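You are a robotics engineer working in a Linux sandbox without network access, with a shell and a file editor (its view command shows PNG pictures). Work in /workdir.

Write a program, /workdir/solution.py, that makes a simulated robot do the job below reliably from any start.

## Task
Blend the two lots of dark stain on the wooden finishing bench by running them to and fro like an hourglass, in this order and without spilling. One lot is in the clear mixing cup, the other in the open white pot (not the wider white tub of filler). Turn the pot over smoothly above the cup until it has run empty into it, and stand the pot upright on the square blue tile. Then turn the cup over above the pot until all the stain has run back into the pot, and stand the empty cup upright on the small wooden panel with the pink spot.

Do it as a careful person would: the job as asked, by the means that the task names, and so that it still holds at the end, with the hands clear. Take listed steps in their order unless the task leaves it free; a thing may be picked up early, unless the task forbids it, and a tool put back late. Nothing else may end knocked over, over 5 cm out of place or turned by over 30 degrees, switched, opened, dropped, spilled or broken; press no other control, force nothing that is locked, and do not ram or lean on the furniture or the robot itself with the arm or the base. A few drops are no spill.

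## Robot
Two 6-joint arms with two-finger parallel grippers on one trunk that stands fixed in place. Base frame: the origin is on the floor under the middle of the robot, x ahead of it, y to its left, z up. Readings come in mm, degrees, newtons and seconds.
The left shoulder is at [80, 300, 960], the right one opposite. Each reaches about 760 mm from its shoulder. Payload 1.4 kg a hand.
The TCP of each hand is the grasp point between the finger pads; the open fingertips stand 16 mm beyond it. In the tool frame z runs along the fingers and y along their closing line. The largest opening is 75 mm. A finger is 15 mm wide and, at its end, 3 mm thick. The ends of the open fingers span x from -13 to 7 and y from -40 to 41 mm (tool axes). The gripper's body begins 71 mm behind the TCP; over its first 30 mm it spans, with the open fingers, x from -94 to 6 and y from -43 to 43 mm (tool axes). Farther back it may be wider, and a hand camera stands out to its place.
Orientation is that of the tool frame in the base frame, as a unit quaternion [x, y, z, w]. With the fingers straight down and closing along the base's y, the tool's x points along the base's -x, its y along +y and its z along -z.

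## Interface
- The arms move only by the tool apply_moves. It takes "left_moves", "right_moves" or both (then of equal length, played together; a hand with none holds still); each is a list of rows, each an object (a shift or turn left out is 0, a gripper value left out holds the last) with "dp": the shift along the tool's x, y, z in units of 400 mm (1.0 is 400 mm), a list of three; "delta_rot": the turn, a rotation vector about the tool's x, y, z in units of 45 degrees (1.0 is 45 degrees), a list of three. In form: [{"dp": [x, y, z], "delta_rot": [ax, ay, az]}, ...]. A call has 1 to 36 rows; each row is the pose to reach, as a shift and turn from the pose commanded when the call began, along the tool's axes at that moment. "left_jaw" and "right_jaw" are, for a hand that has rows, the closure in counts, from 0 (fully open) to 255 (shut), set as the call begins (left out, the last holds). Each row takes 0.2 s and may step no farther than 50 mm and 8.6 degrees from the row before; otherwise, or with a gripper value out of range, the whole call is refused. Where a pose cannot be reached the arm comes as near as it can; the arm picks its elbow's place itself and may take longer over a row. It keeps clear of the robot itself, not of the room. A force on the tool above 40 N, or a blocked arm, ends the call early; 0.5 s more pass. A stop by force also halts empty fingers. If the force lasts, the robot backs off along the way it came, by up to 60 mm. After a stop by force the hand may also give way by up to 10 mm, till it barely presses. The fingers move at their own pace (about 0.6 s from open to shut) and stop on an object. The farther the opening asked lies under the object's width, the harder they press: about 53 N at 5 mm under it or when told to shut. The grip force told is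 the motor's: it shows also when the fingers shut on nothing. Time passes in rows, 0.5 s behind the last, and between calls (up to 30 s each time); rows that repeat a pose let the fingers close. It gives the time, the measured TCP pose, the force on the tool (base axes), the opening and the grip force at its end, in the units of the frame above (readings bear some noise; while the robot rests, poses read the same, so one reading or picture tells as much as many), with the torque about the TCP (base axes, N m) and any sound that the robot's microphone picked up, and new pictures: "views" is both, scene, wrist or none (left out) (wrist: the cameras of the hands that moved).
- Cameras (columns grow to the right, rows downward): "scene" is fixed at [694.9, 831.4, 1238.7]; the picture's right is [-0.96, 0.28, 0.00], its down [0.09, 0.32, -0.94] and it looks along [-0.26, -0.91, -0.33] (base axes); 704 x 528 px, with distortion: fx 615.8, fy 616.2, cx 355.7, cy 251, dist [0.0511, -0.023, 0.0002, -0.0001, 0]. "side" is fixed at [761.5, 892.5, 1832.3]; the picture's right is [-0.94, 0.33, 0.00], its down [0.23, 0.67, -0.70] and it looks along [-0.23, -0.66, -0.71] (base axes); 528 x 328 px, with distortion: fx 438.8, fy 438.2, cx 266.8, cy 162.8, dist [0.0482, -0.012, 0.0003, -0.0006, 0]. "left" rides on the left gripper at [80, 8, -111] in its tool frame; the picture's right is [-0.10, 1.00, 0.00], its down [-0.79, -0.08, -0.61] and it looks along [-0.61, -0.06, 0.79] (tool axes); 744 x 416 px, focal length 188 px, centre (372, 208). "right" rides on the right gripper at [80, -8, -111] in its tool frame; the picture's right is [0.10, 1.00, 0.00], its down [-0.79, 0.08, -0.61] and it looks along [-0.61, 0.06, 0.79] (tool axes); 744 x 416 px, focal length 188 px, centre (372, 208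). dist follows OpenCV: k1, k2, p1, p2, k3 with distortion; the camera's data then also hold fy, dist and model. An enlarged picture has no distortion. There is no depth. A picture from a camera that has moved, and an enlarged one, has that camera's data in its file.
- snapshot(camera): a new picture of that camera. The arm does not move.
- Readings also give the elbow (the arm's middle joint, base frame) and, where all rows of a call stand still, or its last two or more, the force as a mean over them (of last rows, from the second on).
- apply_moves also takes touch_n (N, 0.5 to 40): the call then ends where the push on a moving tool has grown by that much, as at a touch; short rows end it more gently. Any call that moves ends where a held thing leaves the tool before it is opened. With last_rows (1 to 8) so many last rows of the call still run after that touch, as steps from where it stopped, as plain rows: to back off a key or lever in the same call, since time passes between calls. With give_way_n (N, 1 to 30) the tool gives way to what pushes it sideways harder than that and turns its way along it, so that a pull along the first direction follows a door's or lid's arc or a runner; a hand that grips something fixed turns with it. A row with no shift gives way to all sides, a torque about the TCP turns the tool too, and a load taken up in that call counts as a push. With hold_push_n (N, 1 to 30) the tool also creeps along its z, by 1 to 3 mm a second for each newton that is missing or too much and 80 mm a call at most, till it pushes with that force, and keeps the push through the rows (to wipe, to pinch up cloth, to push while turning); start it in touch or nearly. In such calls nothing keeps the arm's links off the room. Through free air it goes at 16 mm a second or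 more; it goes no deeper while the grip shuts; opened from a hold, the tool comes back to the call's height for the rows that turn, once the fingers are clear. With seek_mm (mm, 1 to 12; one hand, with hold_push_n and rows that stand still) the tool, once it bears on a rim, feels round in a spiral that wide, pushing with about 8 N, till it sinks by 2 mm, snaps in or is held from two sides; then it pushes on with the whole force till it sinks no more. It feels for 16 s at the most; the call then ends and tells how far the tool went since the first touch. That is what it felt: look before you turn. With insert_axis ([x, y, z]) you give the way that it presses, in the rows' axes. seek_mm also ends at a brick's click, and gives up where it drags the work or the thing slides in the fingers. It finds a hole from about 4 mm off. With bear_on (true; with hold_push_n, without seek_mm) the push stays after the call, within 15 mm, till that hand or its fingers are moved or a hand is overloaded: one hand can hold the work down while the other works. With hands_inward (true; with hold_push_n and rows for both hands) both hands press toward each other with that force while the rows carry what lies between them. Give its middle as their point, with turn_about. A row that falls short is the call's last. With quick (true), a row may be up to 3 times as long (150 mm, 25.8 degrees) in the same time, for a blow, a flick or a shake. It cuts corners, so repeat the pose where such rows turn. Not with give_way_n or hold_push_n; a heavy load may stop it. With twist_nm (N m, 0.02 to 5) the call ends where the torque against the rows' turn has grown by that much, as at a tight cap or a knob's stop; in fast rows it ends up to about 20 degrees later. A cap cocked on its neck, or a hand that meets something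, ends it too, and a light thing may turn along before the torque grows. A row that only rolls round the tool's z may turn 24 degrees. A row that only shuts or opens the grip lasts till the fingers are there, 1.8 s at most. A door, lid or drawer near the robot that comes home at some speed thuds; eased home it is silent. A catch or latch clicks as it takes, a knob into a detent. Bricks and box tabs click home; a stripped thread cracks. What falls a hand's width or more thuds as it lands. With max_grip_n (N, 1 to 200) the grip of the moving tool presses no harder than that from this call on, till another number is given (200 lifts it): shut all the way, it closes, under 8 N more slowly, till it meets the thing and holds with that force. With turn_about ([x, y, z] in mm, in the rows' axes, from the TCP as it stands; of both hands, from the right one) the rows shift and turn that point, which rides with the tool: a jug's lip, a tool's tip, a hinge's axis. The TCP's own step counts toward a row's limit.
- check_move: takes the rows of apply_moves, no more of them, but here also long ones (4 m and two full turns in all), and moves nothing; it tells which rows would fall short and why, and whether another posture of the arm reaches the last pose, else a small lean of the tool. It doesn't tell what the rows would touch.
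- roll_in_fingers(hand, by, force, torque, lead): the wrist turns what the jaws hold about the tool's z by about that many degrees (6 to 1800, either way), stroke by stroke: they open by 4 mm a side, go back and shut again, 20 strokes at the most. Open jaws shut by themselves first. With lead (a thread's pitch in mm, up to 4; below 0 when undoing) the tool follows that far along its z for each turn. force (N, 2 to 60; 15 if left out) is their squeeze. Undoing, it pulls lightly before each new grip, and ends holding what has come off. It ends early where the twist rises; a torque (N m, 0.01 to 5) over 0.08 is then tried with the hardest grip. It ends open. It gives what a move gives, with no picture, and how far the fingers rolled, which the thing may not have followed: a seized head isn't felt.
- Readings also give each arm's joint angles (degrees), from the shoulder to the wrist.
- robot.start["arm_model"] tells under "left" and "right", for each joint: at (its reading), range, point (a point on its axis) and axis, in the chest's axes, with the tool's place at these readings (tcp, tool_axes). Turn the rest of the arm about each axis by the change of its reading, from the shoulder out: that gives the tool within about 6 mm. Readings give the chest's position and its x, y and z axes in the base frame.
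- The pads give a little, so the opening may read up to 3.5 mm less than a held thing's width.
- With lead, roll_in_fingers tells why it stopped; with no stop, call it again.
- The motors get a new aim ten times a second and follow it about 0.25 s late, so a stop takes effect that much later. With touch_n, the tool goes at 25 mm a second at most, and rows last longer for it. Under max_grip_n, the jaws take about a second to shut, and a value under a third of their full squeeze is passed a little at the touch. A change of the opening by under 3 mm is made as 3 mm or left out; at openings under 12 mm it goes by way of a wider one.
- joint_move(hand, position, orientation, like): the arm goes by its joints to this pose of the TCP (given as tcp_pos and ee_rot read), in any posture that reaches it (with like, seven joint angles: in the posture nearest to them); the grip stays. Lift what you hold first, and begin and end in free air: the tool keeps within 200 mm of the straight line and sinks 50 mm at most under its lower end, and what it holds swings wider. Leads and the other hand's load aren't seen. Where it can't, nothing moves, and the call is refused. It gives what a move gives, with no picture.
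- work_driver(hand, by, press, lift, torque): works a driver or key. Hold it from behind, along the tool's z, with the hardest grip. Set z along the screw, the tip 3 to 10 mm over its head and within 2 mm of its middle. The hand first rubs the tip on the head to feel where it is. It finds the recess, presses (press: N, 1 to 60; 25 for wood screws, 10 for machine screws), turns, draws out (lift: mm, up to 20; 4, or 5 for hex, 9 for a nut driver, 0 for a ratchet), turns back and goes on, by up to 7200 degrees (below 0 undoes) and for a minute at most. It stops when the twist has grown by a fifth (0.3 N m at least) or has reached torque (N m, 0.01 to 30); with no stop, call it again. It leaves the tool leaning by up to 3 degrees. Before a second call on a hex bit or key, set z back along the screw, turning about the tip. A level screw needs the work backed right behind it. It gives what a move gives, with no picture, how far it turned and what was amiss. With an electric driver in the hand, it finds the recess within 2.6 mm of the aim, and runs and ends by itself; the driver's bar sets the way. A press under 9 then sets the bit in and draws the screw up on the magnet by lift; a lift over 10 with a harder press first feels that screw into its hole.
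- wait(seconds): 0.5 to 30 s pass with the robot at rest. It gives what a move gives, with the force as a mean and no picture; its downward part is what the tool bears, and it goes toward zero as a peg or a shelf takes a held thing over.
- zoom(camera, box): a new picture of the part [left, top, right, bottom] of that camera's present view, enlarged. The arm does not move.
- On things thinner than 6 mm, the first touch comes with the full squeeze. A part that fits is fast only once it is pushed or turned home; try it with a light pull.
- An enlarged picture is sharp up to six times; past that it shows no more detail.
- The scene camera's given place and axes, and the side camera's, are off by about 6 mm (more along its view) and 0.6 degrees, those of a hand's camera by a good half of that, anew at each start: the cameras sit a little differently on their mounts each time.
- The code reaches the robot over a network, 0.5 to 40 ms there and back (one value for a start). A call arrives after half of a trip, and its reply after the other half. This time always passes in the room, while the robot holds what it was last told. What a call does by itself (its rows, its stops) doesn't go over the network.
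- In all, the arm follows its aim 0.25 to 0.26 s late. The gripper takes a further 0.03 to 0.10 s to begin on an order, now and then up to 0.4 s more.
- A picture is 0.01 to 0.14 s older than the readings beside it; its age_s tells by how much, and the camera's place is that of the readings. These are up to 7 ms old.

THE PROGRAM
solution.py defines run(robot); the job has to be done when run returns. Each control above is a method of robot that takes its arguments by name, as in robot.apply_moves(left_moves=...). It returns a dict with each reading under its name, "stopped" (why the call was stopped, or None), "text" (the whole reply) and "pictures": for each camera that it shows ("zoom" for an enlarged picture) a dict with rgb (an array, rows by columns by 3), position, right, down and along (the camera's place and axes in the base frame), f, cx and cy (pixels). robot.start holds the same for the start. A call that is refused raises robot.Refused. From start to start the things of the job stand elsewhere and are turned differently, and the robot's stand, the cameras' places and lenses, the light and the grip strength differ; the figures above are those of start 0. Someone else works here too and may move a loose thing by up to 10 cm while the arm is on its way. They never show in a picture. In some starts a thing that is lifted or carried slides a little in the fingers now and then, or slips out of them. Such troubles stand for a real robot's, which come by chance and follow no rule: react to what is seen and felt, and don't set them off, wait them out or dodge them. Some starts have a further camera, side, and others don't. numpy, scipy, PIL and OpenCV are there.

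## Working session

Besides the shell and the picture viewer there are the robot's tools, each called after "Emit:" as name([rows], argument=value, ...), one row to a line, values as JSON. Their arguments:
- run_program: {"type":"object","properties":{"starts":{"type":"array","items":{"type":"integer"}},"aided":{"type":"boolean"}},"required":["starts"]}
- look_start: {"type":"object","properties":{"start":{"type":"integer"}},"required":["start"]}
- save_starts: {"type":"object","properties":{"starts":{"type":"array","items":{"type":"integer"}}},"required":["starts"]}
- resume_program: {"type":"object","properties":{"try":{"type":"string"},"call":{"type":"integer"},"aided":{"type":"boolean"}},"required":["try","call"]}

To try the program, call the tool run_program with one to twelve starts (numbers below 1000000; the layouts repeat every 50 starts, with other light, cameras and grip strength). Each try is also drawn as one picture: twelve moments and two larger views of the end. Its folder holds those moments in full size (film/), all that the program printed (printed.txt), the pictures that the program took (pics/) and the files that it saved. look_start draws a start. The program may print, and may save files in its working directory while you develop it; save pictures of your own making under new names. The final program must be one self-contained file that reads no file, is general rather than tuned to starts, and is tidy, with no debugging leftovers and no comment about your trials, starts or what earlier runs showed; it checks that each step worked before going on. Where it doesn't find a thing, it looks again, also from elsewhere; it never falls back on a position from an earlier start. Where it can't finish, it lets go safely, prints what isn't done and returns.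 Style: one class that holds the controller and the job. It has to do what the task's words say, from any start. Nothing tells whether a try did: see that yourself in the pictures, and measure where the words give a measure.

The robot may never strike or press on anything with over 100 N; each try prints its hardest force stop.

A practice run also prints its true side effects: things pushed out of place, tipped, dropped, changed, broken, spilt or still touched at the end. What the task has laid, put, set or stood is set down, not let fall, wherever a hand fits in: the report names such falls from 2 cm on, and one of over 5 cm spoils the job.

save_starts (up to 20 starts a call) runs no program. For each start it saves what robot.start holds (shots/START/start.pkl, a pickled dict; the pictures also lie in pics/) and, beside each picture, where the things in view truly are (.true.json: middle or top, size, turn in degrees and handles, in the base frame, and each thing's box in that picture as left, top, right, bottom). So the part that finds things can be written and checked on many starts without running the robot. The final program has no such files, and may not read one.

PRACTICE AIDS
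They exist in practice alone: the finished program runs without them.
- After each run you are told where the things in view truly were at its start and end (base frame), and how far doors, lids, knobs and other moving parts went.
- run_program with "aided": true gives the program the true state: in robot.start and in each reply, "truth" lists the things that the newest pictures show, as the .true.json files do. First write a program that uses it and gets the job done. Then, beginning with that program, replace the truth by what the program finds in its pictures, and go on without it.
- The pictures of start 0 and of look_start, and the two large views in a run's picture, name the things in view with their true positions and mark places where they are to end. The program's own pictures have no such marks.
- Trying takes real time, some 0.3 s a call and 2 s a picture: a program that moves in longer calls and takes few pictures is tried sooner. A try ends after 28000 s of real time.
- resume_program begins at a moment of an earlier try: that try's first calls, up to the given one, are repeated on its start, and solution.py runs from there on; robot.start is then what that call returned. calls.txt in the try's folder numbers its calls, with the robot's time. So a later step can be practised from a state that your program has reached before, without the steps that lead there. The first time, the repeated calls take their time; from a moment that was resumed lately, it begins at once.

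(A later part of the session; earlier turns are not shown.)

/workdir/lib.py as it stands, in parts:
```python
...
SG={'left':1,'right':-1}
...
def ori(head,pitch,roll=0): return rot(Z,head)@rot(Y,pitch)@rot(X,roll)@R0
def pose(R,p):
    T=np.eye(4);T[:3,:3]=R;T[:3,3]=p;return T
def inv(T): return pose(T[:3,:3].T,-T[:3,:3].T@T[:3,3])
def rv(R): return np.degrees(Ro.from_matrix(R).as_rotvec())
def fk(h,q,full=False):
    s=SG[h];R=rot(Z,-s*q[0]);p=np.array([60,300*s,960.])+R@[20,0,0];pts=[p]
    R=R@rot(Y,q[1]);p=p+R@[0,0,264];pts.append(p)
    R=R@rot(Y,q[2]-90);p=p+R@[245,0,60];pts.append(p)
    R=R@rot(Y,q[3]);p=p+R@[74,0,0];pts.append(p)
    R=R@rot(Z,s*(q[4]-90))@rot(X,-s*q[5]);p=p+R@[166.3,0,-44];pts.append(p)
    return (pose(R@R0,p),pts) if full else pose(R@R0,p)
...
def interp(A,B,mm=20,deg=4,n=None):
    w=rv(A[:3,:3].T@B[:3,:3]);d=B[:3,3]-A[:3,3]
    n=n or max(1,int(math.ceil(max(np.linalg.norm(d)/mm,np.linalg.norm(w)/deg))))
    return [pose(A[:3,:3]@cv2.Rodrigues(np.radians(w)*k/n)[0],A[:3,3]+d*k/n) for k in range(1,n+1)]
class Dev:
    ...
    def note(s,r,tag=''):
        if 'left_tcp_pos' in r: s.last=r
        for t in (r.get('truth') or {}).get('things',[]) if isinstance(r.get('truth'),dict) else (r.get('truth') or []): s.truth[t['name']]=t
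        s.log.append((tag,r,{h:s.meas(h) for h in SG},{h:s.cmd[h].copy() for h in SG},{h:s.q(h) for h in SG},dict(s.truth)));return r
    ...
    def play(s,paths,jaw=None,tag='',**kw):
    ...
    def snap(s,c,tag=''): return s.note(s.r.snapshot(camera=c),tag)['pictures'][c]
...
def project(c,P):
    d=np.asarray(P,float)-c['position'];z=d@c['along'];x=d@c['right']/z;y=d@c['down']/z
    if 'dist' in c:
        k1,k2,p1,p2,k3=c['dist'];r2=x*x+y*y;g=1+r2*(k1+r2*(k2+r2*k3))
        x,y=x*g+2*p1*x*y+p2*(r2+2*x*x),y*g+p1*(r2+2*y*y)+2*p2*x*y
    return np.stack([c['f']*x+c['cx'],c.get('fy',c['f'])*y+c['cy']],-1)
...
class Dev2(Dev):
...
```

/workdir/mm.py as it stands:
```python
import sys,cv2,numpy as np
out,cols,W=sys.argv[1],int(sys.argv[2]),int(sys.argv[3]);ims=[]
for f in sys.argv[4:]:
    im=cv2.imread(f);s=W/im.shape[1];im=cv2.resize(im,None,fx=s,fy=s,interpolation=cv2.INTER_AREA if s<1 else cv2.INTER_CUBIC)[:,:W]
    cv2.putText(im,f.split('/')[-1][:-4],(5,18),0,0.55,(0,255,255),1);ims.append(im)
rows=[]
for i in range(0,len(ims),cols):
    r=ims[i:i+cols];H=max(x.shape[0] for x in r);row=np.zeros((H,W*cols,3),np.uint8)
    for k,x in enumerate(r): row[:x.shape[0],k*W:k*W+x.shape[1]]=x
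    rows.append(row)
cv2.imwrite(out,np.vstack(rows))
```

View /workdir/start0/pics/000_scene.png

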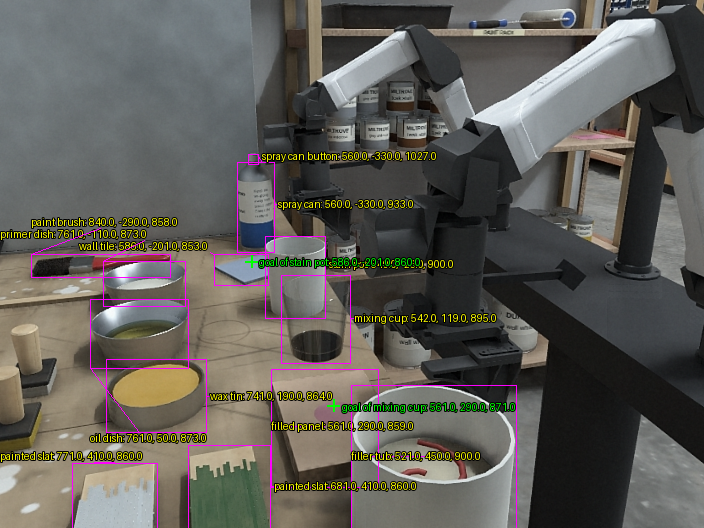

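```bash
cd /workdir && cat > an3.py <<'E'
from vis import *
from collections import defaultdict
D=defaultdict(list)
for f,h,tag,q,M,cp,p in pickle.load(open('truecams.pkl','rb')): D[f,h].append((q,M,cp,p))
def camJ(h,q,cp,M):
    T=fk(h,q);pc=(inv(T)@[*cp,1]);J=[]
    for j in range(6):
        e=np.zeros(6);e[j]=.1;T2=fk(h,q+e)
        J.append(np.r_[rv(T2[:3,:3]@T[:3,:3].T),(T2@pc-T@pc)[:3]]/.1)
    R=T[:3,:3];Jm=np.block([[R,np.zeros((3,3))],[np.zeros((3,3)),R]])
    return np.hstack([np.array(J).T,Jm])
allx=[];allr=[]
for k,v in D.items():
    A=[];b=[]
    for q,M,cp,p in v:
        J=camJ(k[1],q,cp,M)
        # measure: rotation, and apparent shift at a point 250 mm ahead
        c=M[:3,:3]@np.array([-.61,0,.79])*280
        S=np.eye(6);S[3:,:3]=-np.radians(1)*np.array([[0,-c[2],c[1]],[c[2],0,-c[0]],[-c[1],c[0],0]])
        W=np.diag([1/.6]*3+[1/2.]*3)@S
        A.append(W@J);b.append(W@p)
    A=np.vstack(A);b=np.concatenate(b);Pn=np.diag(1/np.array([1.2]*6+[.4]*3+[3.]*3))
    x=np.linalg.lstsq(np.vstack([A,Pn]),np.r_[b,np.zeros(12)],rcond=None)[0]
    r=(b-A@x).reshape(-1,6)*np.array([.6]*3+[2]*3)
    print(k[0][9:-8],k[1],x,'rms',np.sqrt((r**2).mean(0)));allx.append(x);allr.append(r)
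print(np.mean(allx,0),np.std(allx,0));print(np.sqrt((np.vstack(allr)**2).mean(0)))
E
python3 an3.py
```

```text
start0 left [-0.1 -1.3  1.4 -1.1 -0.   0.6 -0.  -0.4 -0.   4.3 -0.8 -2.1] rms [0.2 0.5 0.2 2.1 0.6 2.7]
start0 right [-0.8  0.3  0.9  1.3 -1.  -3.2 -0.2  0.  -0.3  0.9 -1.9 -2.6] rms [0.5 0.6 0.6 1.4 3.5 1. ]
start1 left [-0.   1.3  0.2  0.7  0.  -4.2 -0.   0.   0.6  0.8 -2.4  0.3] rms [0.4 0.7 0.4 2.6 2.9 1.5]
start1 right [ 0.1 -1.8  1.1 -1.9  0.2  2.2  0.  -0.6  0.2  6.7  1.  -3.6] rms [0.3 0.6 0.3 3.2 1.4 3. ]
start12 left [ 0.5 -0.   0.7 -0.1  1.2  0.6 -0.2 -0.1 -0.   1.8 -1.5  0.2] rms [0.1 0.3 0.2 0.8 1.5 1.2]
start12 right [-0.8 -0.4  1.   0.2 -1.   1.  -0.2 -0.3  0.1  4.  -0.7 -4.2] rms [0.3 0.6 0.2 1.2 1.3 1.9]
start13 left [ 0.1 -0.9  1.1 -0.5 -0.5 -2.8  0.1 -0.3  0.3  3.1 -0.3 -3.4] rms [0.2 0.3 0.3 1.  1.4 2. ]
start13 right [-0.1 -0.8  1.2 -0.2  0.9  0.8  0.1 -0.3 -0.   4.7  3.1 -2.6] rms [0.2 0.6 0.4 1.3 1.9 1.1]
start17 left [ 0.1 -0.5  0.3 -1.   0.6  0.1 -0.1 -0.4  0.   3.6 -1.2 -3.4] rms [0.3 0.9 0.2 3.  0.6 2.1]
start17 right [-1.7  0.4  0.2  1.3 -2.   1.8 -0.3  0.1  0.2 -0.3 -0.8 -1.9] rms [0.3 0.4 0.2 2.2 2.8 1.5]
start2 left [ 0.1 -0.7  0.4 -0.1  0.2 -0.5 -0.  -0.2  0.2  3.  -3.  -2. ] rms [0.3 0.7 0.2 3.8 1.1 1.8]
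start2 right [-0.2  0.5  0.5 -0.   1.1  0.9  0.1 -0.3 -0.   2.5  3.3 -4.6] rms [0.2 0.2 0.3 1.7 2.9 1.5]
start28 left [-0.4  1.2 -2.   1.9  0.2  2.1  0.1 -0.1 -0.2 -2.4 -0.4 -8. ] rms [0.6 0.7 0.1 1.7 1.7 4.5]
start28 right [-0.4 -0.7  0.6 -1.5 -1.4  0.8 -0.2 -0.2  0.1  0.7  0.7  0.2] rms [0.3 0.4 0.2 2.5 0.6 2.5]
start29 left [ 0.7 -0.2  0.1 -1.   0.7 -1.2 -0.1 -0.   0.2 -1.1 -1.9  0.7] rms [0.5 0.4 0.3 1.8 1.3 2.2]
start29 right [ 0.2  1.  -0.9  0.8  0.8  0.5  0.1  0.1 -0.  -0.8  1.5 -0.1] rms [0.1 0.6 0.2 2.  2.  1.1]
start4 left [-0.1 -1.7  1.8 -1.9  0.5  2.3 -0.1 -0.5 -0.2  6.2 -0.6  0.5] rms [0.2 0.5 0.2 1.5 1.2 2.5]
start4 right [ 0.8  1.3 -1.   0.9  2.4 -4.9  0.3  0.3 -0.7 -0.8  5.3  3.8] rms [0.7 0.6 0.6 1.9 4.1 0.5]
start5 left [ 0.4 -0.9  1.1 -0.9  2.3 -0.  -0.2 -0.4  0.   3.4 -0.9 -2.1] rms [0.2 0.3 0.2 1.4 1.6 1. ]
start5 right [-0.6  1.9 -0.9  2.2 -0.3  2.  -0.1  0.3  0.2 -3.   0.6  1.1] rms [0.4 0.5 0.3 1.3 2.6 1.9]
start7 left [ 0.1 -0.   0.3 -0.8  0.6 -0.3 -0.1 -0.4  0.1  3.7 -2.4 -3.9] rms [0.2 0.3 0.2 2.7 1.  3.1]
start7 right [-0.6  1.   0.1  1.5 -0.1 -0.7 -0.1  0.  -0.2 -0.4  2.1 -3. ] rms [0.4 0.5 0.4 0.5 2.3 1.6]
start8 left [ 0.4  0.3  0.5  0.2  2.   0.5 -0.3 -0.1  0.1  0.7 -4.5 -0.7] rms [0.3 0.6 0.3 2.  2.3 1.1]
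start8 right [-0.7  0.5 -0.1  0.3 -0.2 -0.4  0.  -0.  -0.2  1.3  3.3 -1.5] rms [0.3 0.3 0.3 2.  3.6 2.3]
[-0.1 -0.   0.4  0.   0.3 -0.1 -0.1 -0.1  0.   1.8 -0.1 -1.8] [0.5 1.  0.8 1.1 1.1 1.9 0.1 0.2 0.2 2.5 2.3 2.4]
[0.3 0.5 0.3 2.  2.2 2.1]
```

```bash
cd /workdir && cat > tab2.py <<'E'
import json,glob,numpy as np,pickle
LAY=[]
for s in range(50):
    T={}
    for f in glob.glob(f'shots/{s}/pics/*.true.json'):
        for t in json.load(open(f))['things']:
            if 'size' in t: T[t['name'],tuple(t['centre'])]=t
    LAY.append(list(T.values()))
pickle.dump(LAY,open('layouts.pkl','wb'))
names={}
for s,L in enumerate(LAY):
    g=lambda n:np.array([t for t in L if t['name']==n][0]['centre'][:2])
    d=lambda p,h:int(np.hypot(p[0]-60,p[1]-300*h))
    p,c,t,n=map(g,('stain pot','mixing cup','wall tile','filled panel'))
    print(s,p.astype(int),c.astype(int),t.astype(int),n.astype(int),'pot',d(p,-1),d(p,1),'cup',d(c,-1),d(c,1),'tile',d(t,-1),d(t,1),'pan',d(n,-1),d(n,1),'pc',int(np.linalg.norm(p-c)))
    for t in L: names.setdefault(t['name'],[]).append(t['centre'][:2]+t['size']+t['foot_top_z'])
for k,v in names.items(): v=np.array(v);print(k,len(v),v.min(0),v.max(0))
E
python3 tab2.py
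```

```text
0 [540 -26] [542 119] [ 586 -201] [561 290] pot 552 580 cup 638 514 tile 535 726 pan 774 501 pc 145
1 [644 -42] [590 121] [ 617 -198] [557 255] pot 638 676 cup 676 559 tile 566 747 pan 745 499 pc 171
2 [714  69] [599 169] [ 565 -100] [650 325] pot 750 693 cup 714 554 tile 543 644 pan 859 590 pc 152
3 [577 -39] [555  95] [ 548 -200] [546 268] pot 579 618 cup 633 535 tile 498 698 pan 747 487 pc 135
4 [591  -4] [612 133] [ 627 -174] [625 276] pot 607 611 cup 701 576 tile 580 739 pan 806 565 pc 138
5 [585 -34] [655 146] [ 615 -219] [644 290] pot 588 622 cup 743 614 tile 560 759 pan 830 584 pc 193
6 [579 -90] [530 102] [ 565 -246] [555 262] pot 559 649 cup 618 510 tile 507 743 pan 748 496 pc 198
7 [521 -29] [615 108] [ 518 -213] [520 284] pot 534 566 cup 688 587 tile 466 687 pan 743 460 pc 166
8 [659  12] [553 131] [ 593 -137] [568 296] pot 675 664 cup 654 521 tile 557 689 pan 783 508 pc 159
9 [677 -22] [578 105] [ 631 -206] [682 290] pot 676 695 cup 657 553 tile 578 762 pan 857 622 pc 161
10 [519  63] [650 180] [ 522 -215] [549 339] pot 585 516 cup 760 602 tile 469 691 pan 804 490 pc 175
11 [528 -39] [629 112] [ 664 -182] [585 254] pot 535 577 cup 702 599 tile 615 772 pan 763 527 pc 181
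12 [613  -2] [680 119] [ 690 -246] [650 259] pot 628 630 cup 748 645 tile 632 833 pan 812 591 pc 138
13 [620  17] [542 137] [ 571 -142] [600 275] pot 643 627 cup 650 508 tile 534 675 pan 788 540 pc 143
14 [527  16] [579 159] [ 601 -113] [549 332] pot 563 546 cup 692 537 tile 572 680 pan 799 490 pc 152
15 [592   7] [531 155] [ 632 -162] [564 312] pot 614 607 cup 654 492 tile 588 735 pan 792 504 pc 160
16 [613  45] [684 170] [ 682 -120] [624 308] pot 651 608 cup 781 637 tile 647 750 pan 829 564 pc 143
17 [ 616 -102] [624  35] [ 558 -262] [539 171] pot 590 686 cup 655 623 tile 499 750 pan 671 496 pc 137
18 [610 -15] [570 121] [ 521 -161] [552 302] pot 619 633 cup 661 540 tile 481 651 pan 777 492 pc 141
19 [570  14] [702  86] [ 600 -221] [628 278] pot 598 584 cup 749 676 tile 545 750 pan 810 568 pc 150
20 [613 -22] [578 115] [ 526 -255] [572 286] pot 618 639 cup 663 550 tile 468 724 pan 778 512 pc 141
21 [625 -68] [564  67] [ 558 -203] [548 243] pot 610 674 cup 623 555 tile 507 707 pan 730 491 pc 148
22 [583 -11] [588 134] [ 649 -160] [557 307] pot 597 608 cup 683 553 tile 605 747 pan 784 497 pc 145
23 [627 -45] [529  81] [ 535 -181] [528 251] pot 621 663 cup 604 517 tile 489 676 pan 722 470 pc 159
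24 [706 -81] [651  38] [ 646 -242] [609 202] pot 682 749 cup 680 646 tile 588 798 pan 743 557 pc 131
25 [565  35] [698  92] [ 668 -102] [563 260] pot 606 570 cup 748 671 tile 639 728 pan 752 504 pc 144
26 [700 -60] [691 131] [ 582 -147] [583 319] pot 683 734 cup 764 653 tile 543 687 pan 810 523 pc 191
27 [602  31] [533 202] [ 579 -175] [600 379] pot 635 605 cup 689 483 tile 533 703 pan 867 545 pc 184
28 [589 -61] [743 144] [ 715 -208] [582 186] pot 580 640 cup 814 700 tile 661 828 pan 713 534 pc 256
29 [612  14] [747  20] [ 581 -220] [671 264] pot 635 621 cup 757 741 tile 527 736 pan 831 612 pc 135
30 [666 -55] [573  82] [ 563 -235] [609 240] pot 653 702 cup 639 557 tile 507 734 pan 770 552 pc 165
31 [635 -61] [635  82] [ 630 -205] [595 218] pot 622 678 cup 690 614 tile 577 761 pan 744 541 pc 143
32 [577 -35] [517 131] [ 575 -207] [566 290] pot 580 616 cup 628 487 tile 523 722 pan 777 506 pc 176
33 [577 -70] [551 103] [ 594 -237] [560 229] pot 565 635 cup 635 529 tile 537 757 pan 727 505 pc 174
34 [593  12] [571 144] [ 575 -155] [569 280] pot 617 605 cup 676 534 tile 535 687 pan 771 509 pc 133
35 [597  -5] [614 105] [ 611 -151] [556 298] pot 612 617 cup 686 587 tile 570 712 pan 776 496 pc 111
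36 [685  35] [646 173] [ 578 -158] [585 320] pot 709 678 cup 753 599 tile 537 691 pan 812 525 pc 143
37 [590  85] [630 203] [ 526 -154] [600 343] pot 655 571 cup 760 578 tile 488 650 pan 839 541 pc 124
38 [673  45] [540 155] [ 627 -125] [556 298] pot 703 663 cup 661 501 tile 593 708 pan 776 496 pc 172
39 [554 -33] [645  74] [ 573 -205] [571 223] pot 561 595 cup 694 627 tile 521 719 pan 731 516 pc 140
40 [588 -53] [559  80] [ 562 -230] [600 237] pot 582 635 cup 627 545 tile 506 730 pan 761 543 pc 136
41 [602 -16] [630 102] [ 639 -162] [540 235] pot 611 627 cup 697 603 tile 595 740 pan 718 484 pc 121
42 [551 -16] [588 100] [ 554 -218] [600 242] pot 567 583 cup 662 564 tile 500 715 pan 765 543 pc 121
43 [643  -2] [605 118] [ 625 -131] [542 260] pot 654 656 cup 686 574 tile 589 710 pan 738 483 pc 125
44 [526 -27] [635 125] [ 541 -169] [566 290] pot 540 569 cup 715 601 tile 498 671 pan 777 506 pc 187
45 [584  17] [613 142] [ 578 -132] [554 324] pot 612 595 cup 707 575 tile 544 674 pan 795 494 pc 128
46 [661  18] [647 172] [ 550 -139] [556 332] pot 679 663 cup 753 600 tile 515 657 pan 803 497 pc 154
47 [578 -56] [606  63] [ 583 -226] [563 240] pot 572 628 cup 655 595 tile 528 741 pan 737 506 pc 122
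48 [621 -87] [718 103] [ 660 -227] [650 267] pot 600 681 cup 771 686 tile 604 798 pan 818 590 pc 213
49 [ 605 -110] [618  58] [ 600 -236] [600 234] pot 577 682 cup 662 608 tile 543 760 pan 759 544 pc 168
stain pot 50 [ 519. -110.   90.   88.  100.  850.  950.] [714.  85.  90.  88. 100. 850. 950.]
mixing cup 50 [517.  20.  88.  86.  90. 850. 940.] [747. 203.  88.  86.  90. 850. 940.]
wall tile 50 [ 518. -262.  100.  100.    7.  850.  857.] [ 715. -100.  100.  100.    7.  850.  857.]
filled panel 50 [520. 171. 160. 110.  18. 850. 868.] [682. 379. 160. 110.  18. 850. 868.]
spray can 50 [ 560. -380.   64.   64.  166.  850. 1016.] [ 610. -280.   64.   64.  166.  850. 1016.]
filler tub 50 [515. 347. 128. 128. 100. 850. 950.] [647. 539. 128. 128. 100. 850. 950.]
painted slat 83 [675. 307. 180.  60.  20. 850. 870.] [838. 499. 180.  60.  20. 850. 870.]
wax tin 42 [735.  87. 104. 104.  28. 850. 878.] [831. 279. 104. 104.  28. 850. 878.]
primer dish 25 [ 755. -213.  120.  117.   46.  850.  896.] [809. -60. 120. 117.  46. 850. 896.]
oil dish 10 [755.  50. 120. 117.  46. 850. 896.] [800. 139. 120. 117.  46. 850. 896.]
paint brush 11 [ 840. -290.  220.   51.   17.  850.  867.] [ 840. -290.  220.   51.   17.  850.  867.]
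```

```bash
cd /workdir && df -h . | tail -1; ls runs/007_start3 runs/007_start3/pics | head -80; cat runs/007_start3/calls.txt | cut -c1-150 | head -20; python3 -c "
import pickle
L=pickle.load(open('runs/007_start3/log.pkl','rb'))
for i,e in enumerate(L): print(i,e[0],list(e[1].get('pictures',{})), e[1].get('right_width'))
" | head -70
```

```text
/dev/vda        252G  2.4G   79G   3% /
runs/007_start3:
calls.txt
film
film.png
log.pkl
pics
printed.txt
rec.pkl
solution.py

runs/007_start3/pics:
000_left.json
000_left.png
000_right.json
000_right.png
000_scene.json
000_scene.png
000_side.json
000_side.png
007_right.json
007_right.png
008_zoom.json
008_zoom.png
011_right.json
011_right.png
012_right.json
012_right.png
013_right.json
013_right.png
015_right.json
015_right.png
017_right.json
017_right.png
019_right.json
019_right.png
020_right.json
020_right.png
021_zoom.json
021_zoom.png
022_right.json
022_right.png
023_zoom.json
023_zoom.png
024_right.json
024_right.png
026_zoom.json
026_zoom.png
027_right.json
027_right.png
028_zoom.json
028_zoom.png
029_right.json
029_right.png
030_right.json
030_right.png
031_right.json
031_right.png
033_zoom.json
033_zoom.png
039_right.json
039_right.png
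041_right.json
041_right.png
042_right.json
042_right.png
043_right.json
043_right.png
044_right.json
044_right.png
045_right.json
045_right.png
048_right.json
048_right.png
049_right.json
049_right.png
053_right.json
053_right.png
054_zoom.json
054_zoom.png
056_right.json
1 1.6 s apply_moves
2 3.7 s apply_moves
3 5.2 s apply_moves
4 7.3 s apply_moves
5 9.8 s apply_moves
6 9.8 s snapshot
7 9.8 s zoom
8 11.3 s apply_moves
9 13.1 s apply_moves
10 15.0 s apply_moves
11 16.5 s apply_moves
12 17.5 s apply_moves
13 19.8 s apply_moves
14 21.7 s apply_moves
15 23.2 s apply_moves
16 24.8 s apply_moves
17 24.8 s zoom
18 26.3 s apply_moves
19 26.3 s zoom
20 27.9 s apply_moves
0 start ['scene', 'right', 'left', 'side'] 75.1
1  [] 75.1
2  [] 75.1
3  [] 75.1
4  [] 75.1
5  [] 34.0
6 pre ['right'] None
7 prez ['zoom'] None
8  [] 34.0
9 in ['right'] 34.0
10 shut ['right'] 9.2
11 up ['right'] 6.5
12 U ['right'] 6.5
13  [] 6.5
14 P0 ['right'] 6.5
15 pour ['right'] 6.5
16 pour ['right'] 6.5
17  ['zoom'] None
18 pour ['right'] 6.5
19  ['zoom'] None
20 pour ['right'] 6.5
21  ['zoom'] None
22 pour ['right'] 6.5
23  ['zoom'] None
24 pour ['right'] 6.1
25 pour ['right'] 6.1
26 pour ['right'] 6.1
27  ['zoom'] None
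28  [] 6.1
29  [] 6.1
30  [] 6.1
31  [] 6.1
32 overgoal ['right'] 6.1
33 low ['right'] 6.1
34  ['right'] 6.1
35  ['right'] 6.1
36  ['right'] 6.1
37  ['right'] 6.1
38  [] 34.0
39  ['right'] 34.0
40  ['right'] 34.0
41  [] 34.0
42  [] 34.0
43 pre ['right'] None
44 prez ['zoom'] None
45  [] 34.0
46 in ['right'] 34.0
47 shut ['right'] 7.8
48 up ['right'] 7.1
49 U ['right'] 7.1
50  [] 7.1
51 P0 ['right'] 7.1
52 pour ['right'] 7.1
53 pour ['right'] 7.1
54  ['zoom'] None
55 pour ['right'] 7.1
56  ['zoom'] None
57 pour ['right'] 6.8
58  ['zoom'] None
59 pour ['right'] 6.5
60  ['zoom'] None
61 pour ['right'] 6.5
62 pour ['right'] 6.5
63 pour ['right'] 6.5
64  ['zoom'] None
65  [] 6.5
66  [] 6.5
67  [] 6.5
68  [] 6.5
69 overgoal ['right'] 6.5
```

```bash
cd /workdir && cat > an4.py <<'E'
from vis import *
# overlay a candidate hand model on start pictures
def box(x,y,z): return np.array([[a,b,c] for a in x for b in y for c in z],float)
def hand(w):
    B=[]
    for s in(-1,1):
        B.append(np.vstack([box((-13,7),(s*w/2,s*(w/2+4)),(16,)),box((-45,7),(s*w/2,s*(w/2+16)),(-71,))]))
    B.append(box((-94,7),(-43,43),(-71,-101)));B.append(box((-80,0),(-36,36),(-101,-200)));B.append(box((0,98),(-24,24),(-100,-140)))
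    return B
ims=[]
for s,cam,h,bx in((0,'scene','left',(330,80,630,430)),(0,'side','left',None),(3,'scene','left',None),(1,'scene','left',None)):
    st=pickle.load(open(f'shots/{s}/start.pkl','rb'));c=st['pictures'][cam];T=pose(Ro.from_quat(st[h+'_ee_rot']).as_matrix(),st[h+'_tcp_pos'])
    u=project(c,np.vstack(hand(75))@T[:3,:3].T+T[:3,3]);m=u.mean(0);r=np.ptp(u,axis=0).max()*.75;k=500/(2*r)
    im=cv2.warpAffine(c['rgb'][...,::-1],np.array([[k,0,250-k*m[0]],[0,k,250-k*m[1]]]),(500,500),flags=cv2.INTER_CUBIC);im=(255*(im/255.)**.6).astype(np.uint8)
    for b in hand(75):
        u=(project(c,b@T[:3,:3].T+T[:3,3])-m)*k+250;cv2.polylines(im,[cv2.convexHull(u.astype(np.int32))],True,(0,255,0),1)
    ims.append(im)
cv2.imwrite('v/hand.png',np.vstack([np.hstack(ims[:2]),np.hstack(ims[2:])]))
E
python3 an4.py; python3 mm.py v/held.png 2 744 runs/007_start3/pics/{007,012,015,017,045,049}_right.png
```

```text
(no output)
```

View /workdir/v/hand.png

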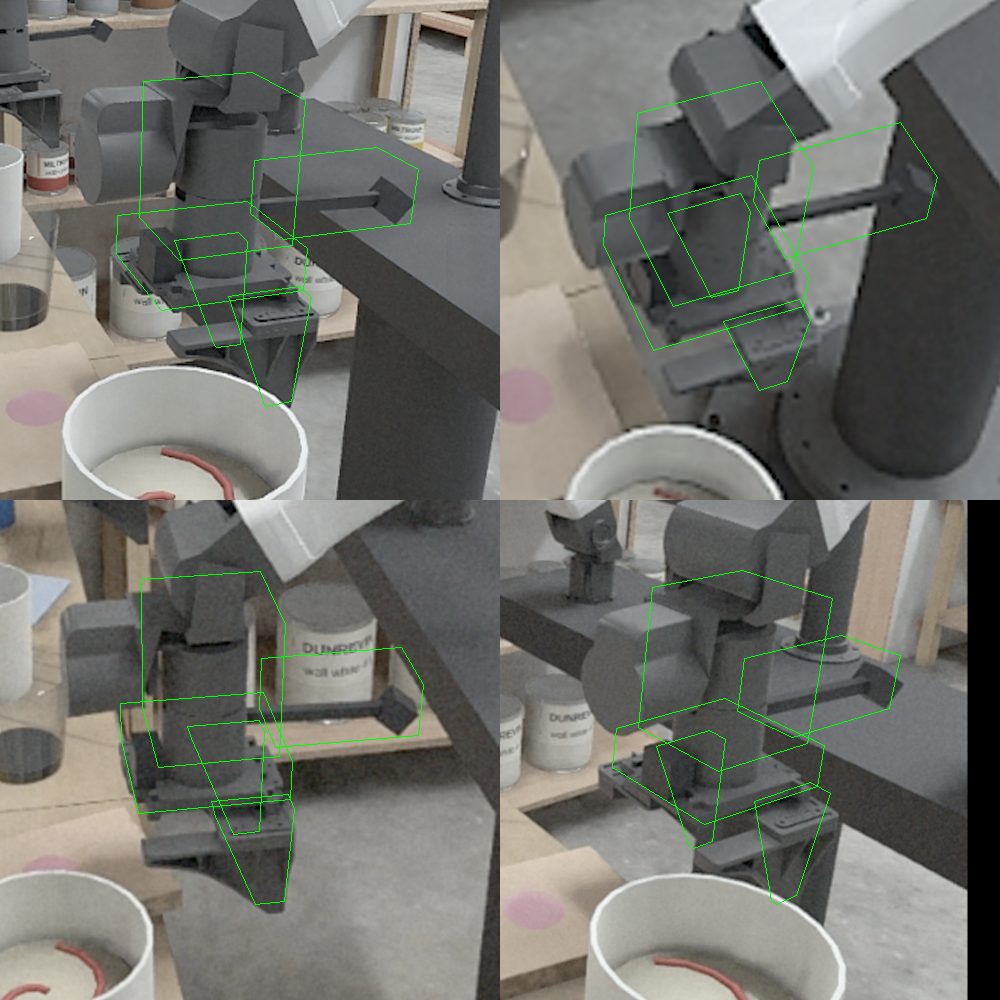

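View /workdir/v/held.png

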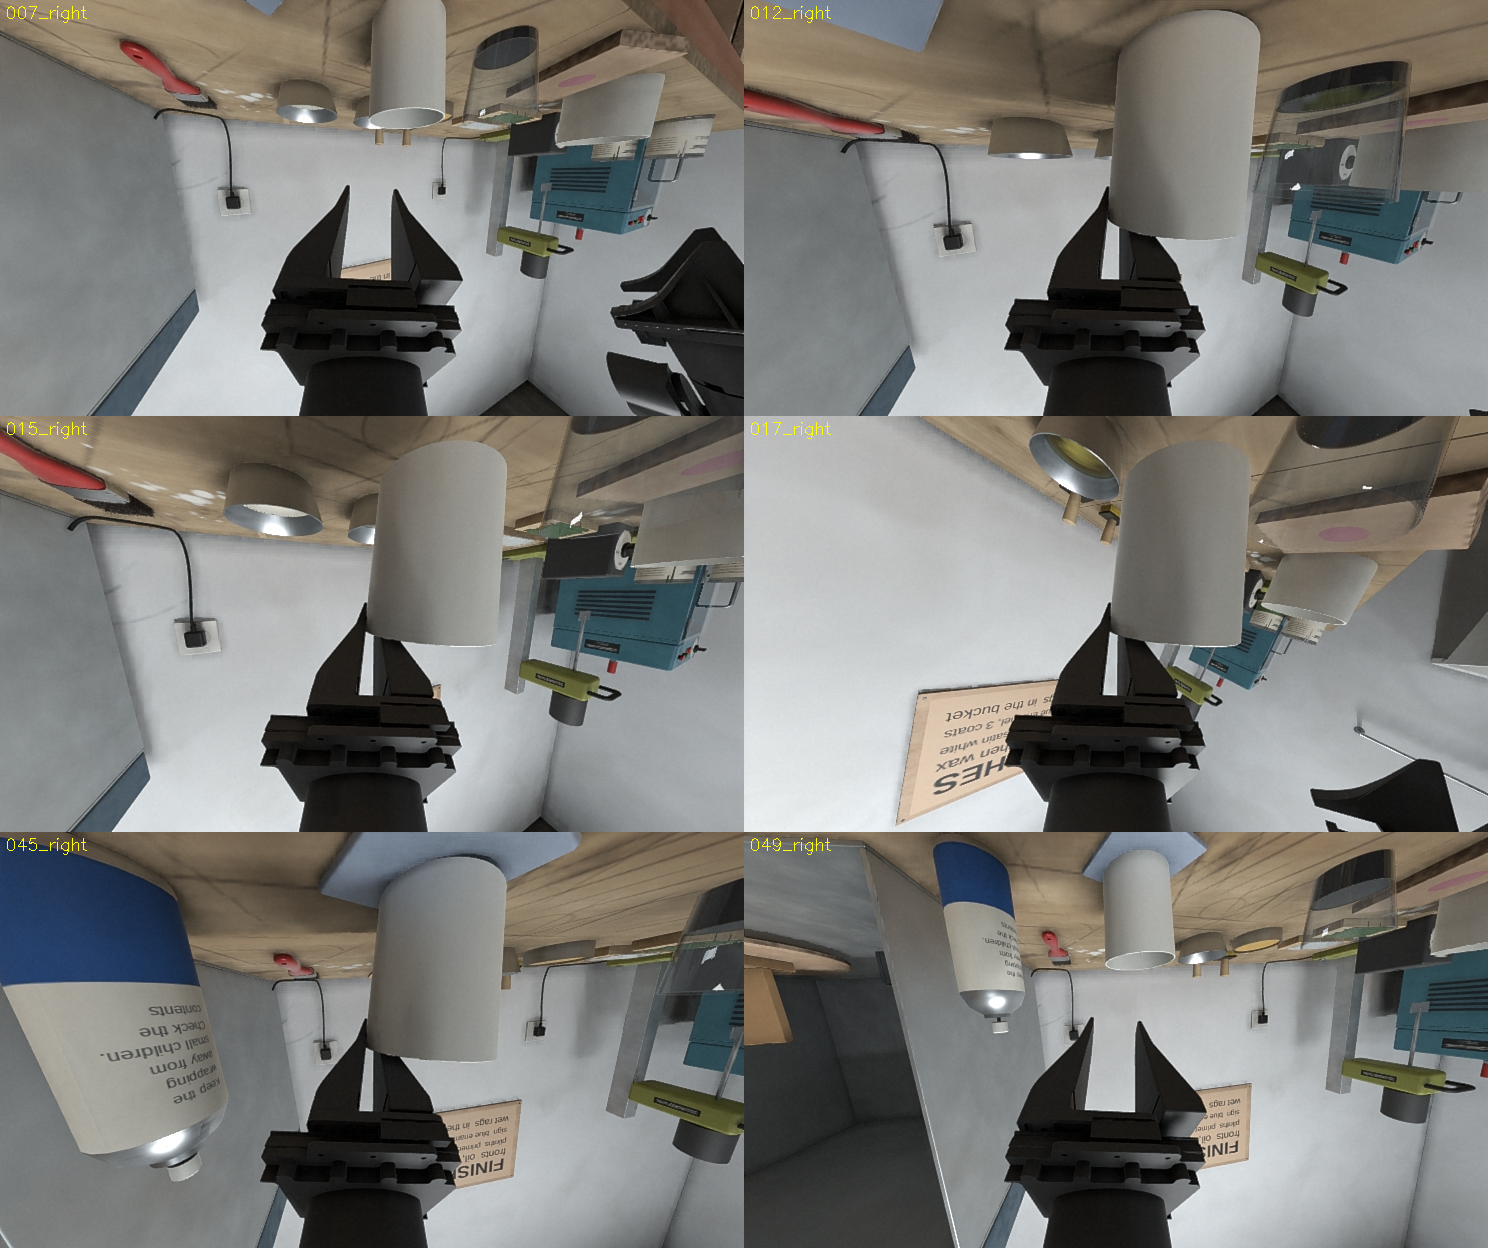

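```bash
cd /workdir && cat > solution.py <<'E'
import sys; sys.path.insert(0,'/workdir')
from lib import *
def run(robot):
    d=Dev2(robot)
    d.play({h:interp(d.cmd[h],pose(ori(0,90),[370,300*SG[h],1040]),30,5)+interp(pose(ori(0,90),[370,300*SG[h],1040]),pose(ori(-30*SG[h],55),[420,300*SG[h],1150]),30,5) for h in SG},jaw=140)
    r=d.note(robot.wait(seconds=.5),'wait')
    pics={c:d.snap(c) for c in robot.start['pictures']}
    pickle.dump(({k:v for k,v in r.items() if k!='pictures'},pics,d.truth),open('survey.pkl','wb'))
E
python3 - <<'E'
import pickle,numpy as np
for s in range(60):
    st=pickle.load(open(f'/workdir/shots/{s}/start.pkl','rb'))
    p=st['pictures']
    print(s,st['chest position'],st['left_tcp_pos'],st['right_tcp_pos'],p['scene']['position'].round(),round(p['scene']['f']),p['scene']['rgb'].shape[:2],p['left']['f'],p['left']['rgb'].shape[:2],'dist' in p['left'],'side' in p) if s%6==0 else None
E
```

```text
0 [-0.0, -0.1, 960.0] [397.0, 300.4, 885.3] [399.1, -300.6, 884.4] [ 695.  831. 1239.] 616 (528, 704) 187.6 (416, 744) False True
6 [0.0, 0.0, 960.0] [399.3, 300.4, 885.4] [396.0, -300.3, 884.5] [ 788.  772. 1256.] 611 (528, 704) 187.6 (416, 744) False True
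12 [0.0, -0.0, 960.1] [396.9, 299.4, 885.6] [397.7, -300.6, 884.1] [ 714.  820. 1228.] 625 (528, 704) 187.6 (416, 744) False True
18 [0.1, 0.2, 960.0] [397.1, 299.7, 886.1] [397.9, -303.0, 884.5] [ 589.  878. 1263.] 619 (528, 704) 187.6 (416, 744) False True
24 [-0.1, -0.2, 959.8] [397.3, 298.8, 885.9] [398.7, -299.4, 884.4] [ 557.  770. 1321.] 671 (528, 704) 187.6 (416, 744) False True
30 [-0.2, 0.1, 959.9] [398.0, 299.9, 885.5] [397.5, -300.7, 884.5] [ 542.  814. 1254.] 641 (528, 704) 187.6 (416, 744) False True
36 [0.1, 0.2, 960.1] [398.5, 301.2, 885.9] [398.5, -302.6, 884.7] [ 536.  849. 1320.] 632 (528, 704) 187.6 (416, 744) False True
42 [0.1, 0.1, 959.9] [397.6, 297.9, 885.3] [396.6, -299.4, 884.7] [ 208.  204. 1820.] 730 (528, 704) 187.6 (416, 744) False True
48 [-0.1, 0.2, 960.1] [396.7, 298.2, 885.2] [398.6, -299.5, 884.4] [ 293.  205. 1820.] 654 (528, 704) 187.6 (416, 744) False True
54 [0.1, -0.1, 960.2] [396.8, 299.8, 885.4] [397.9, -297.2, 884.4] [ 580. -273. 1846.] 655 (528, 704) 187.6 (416, 744) False True
```

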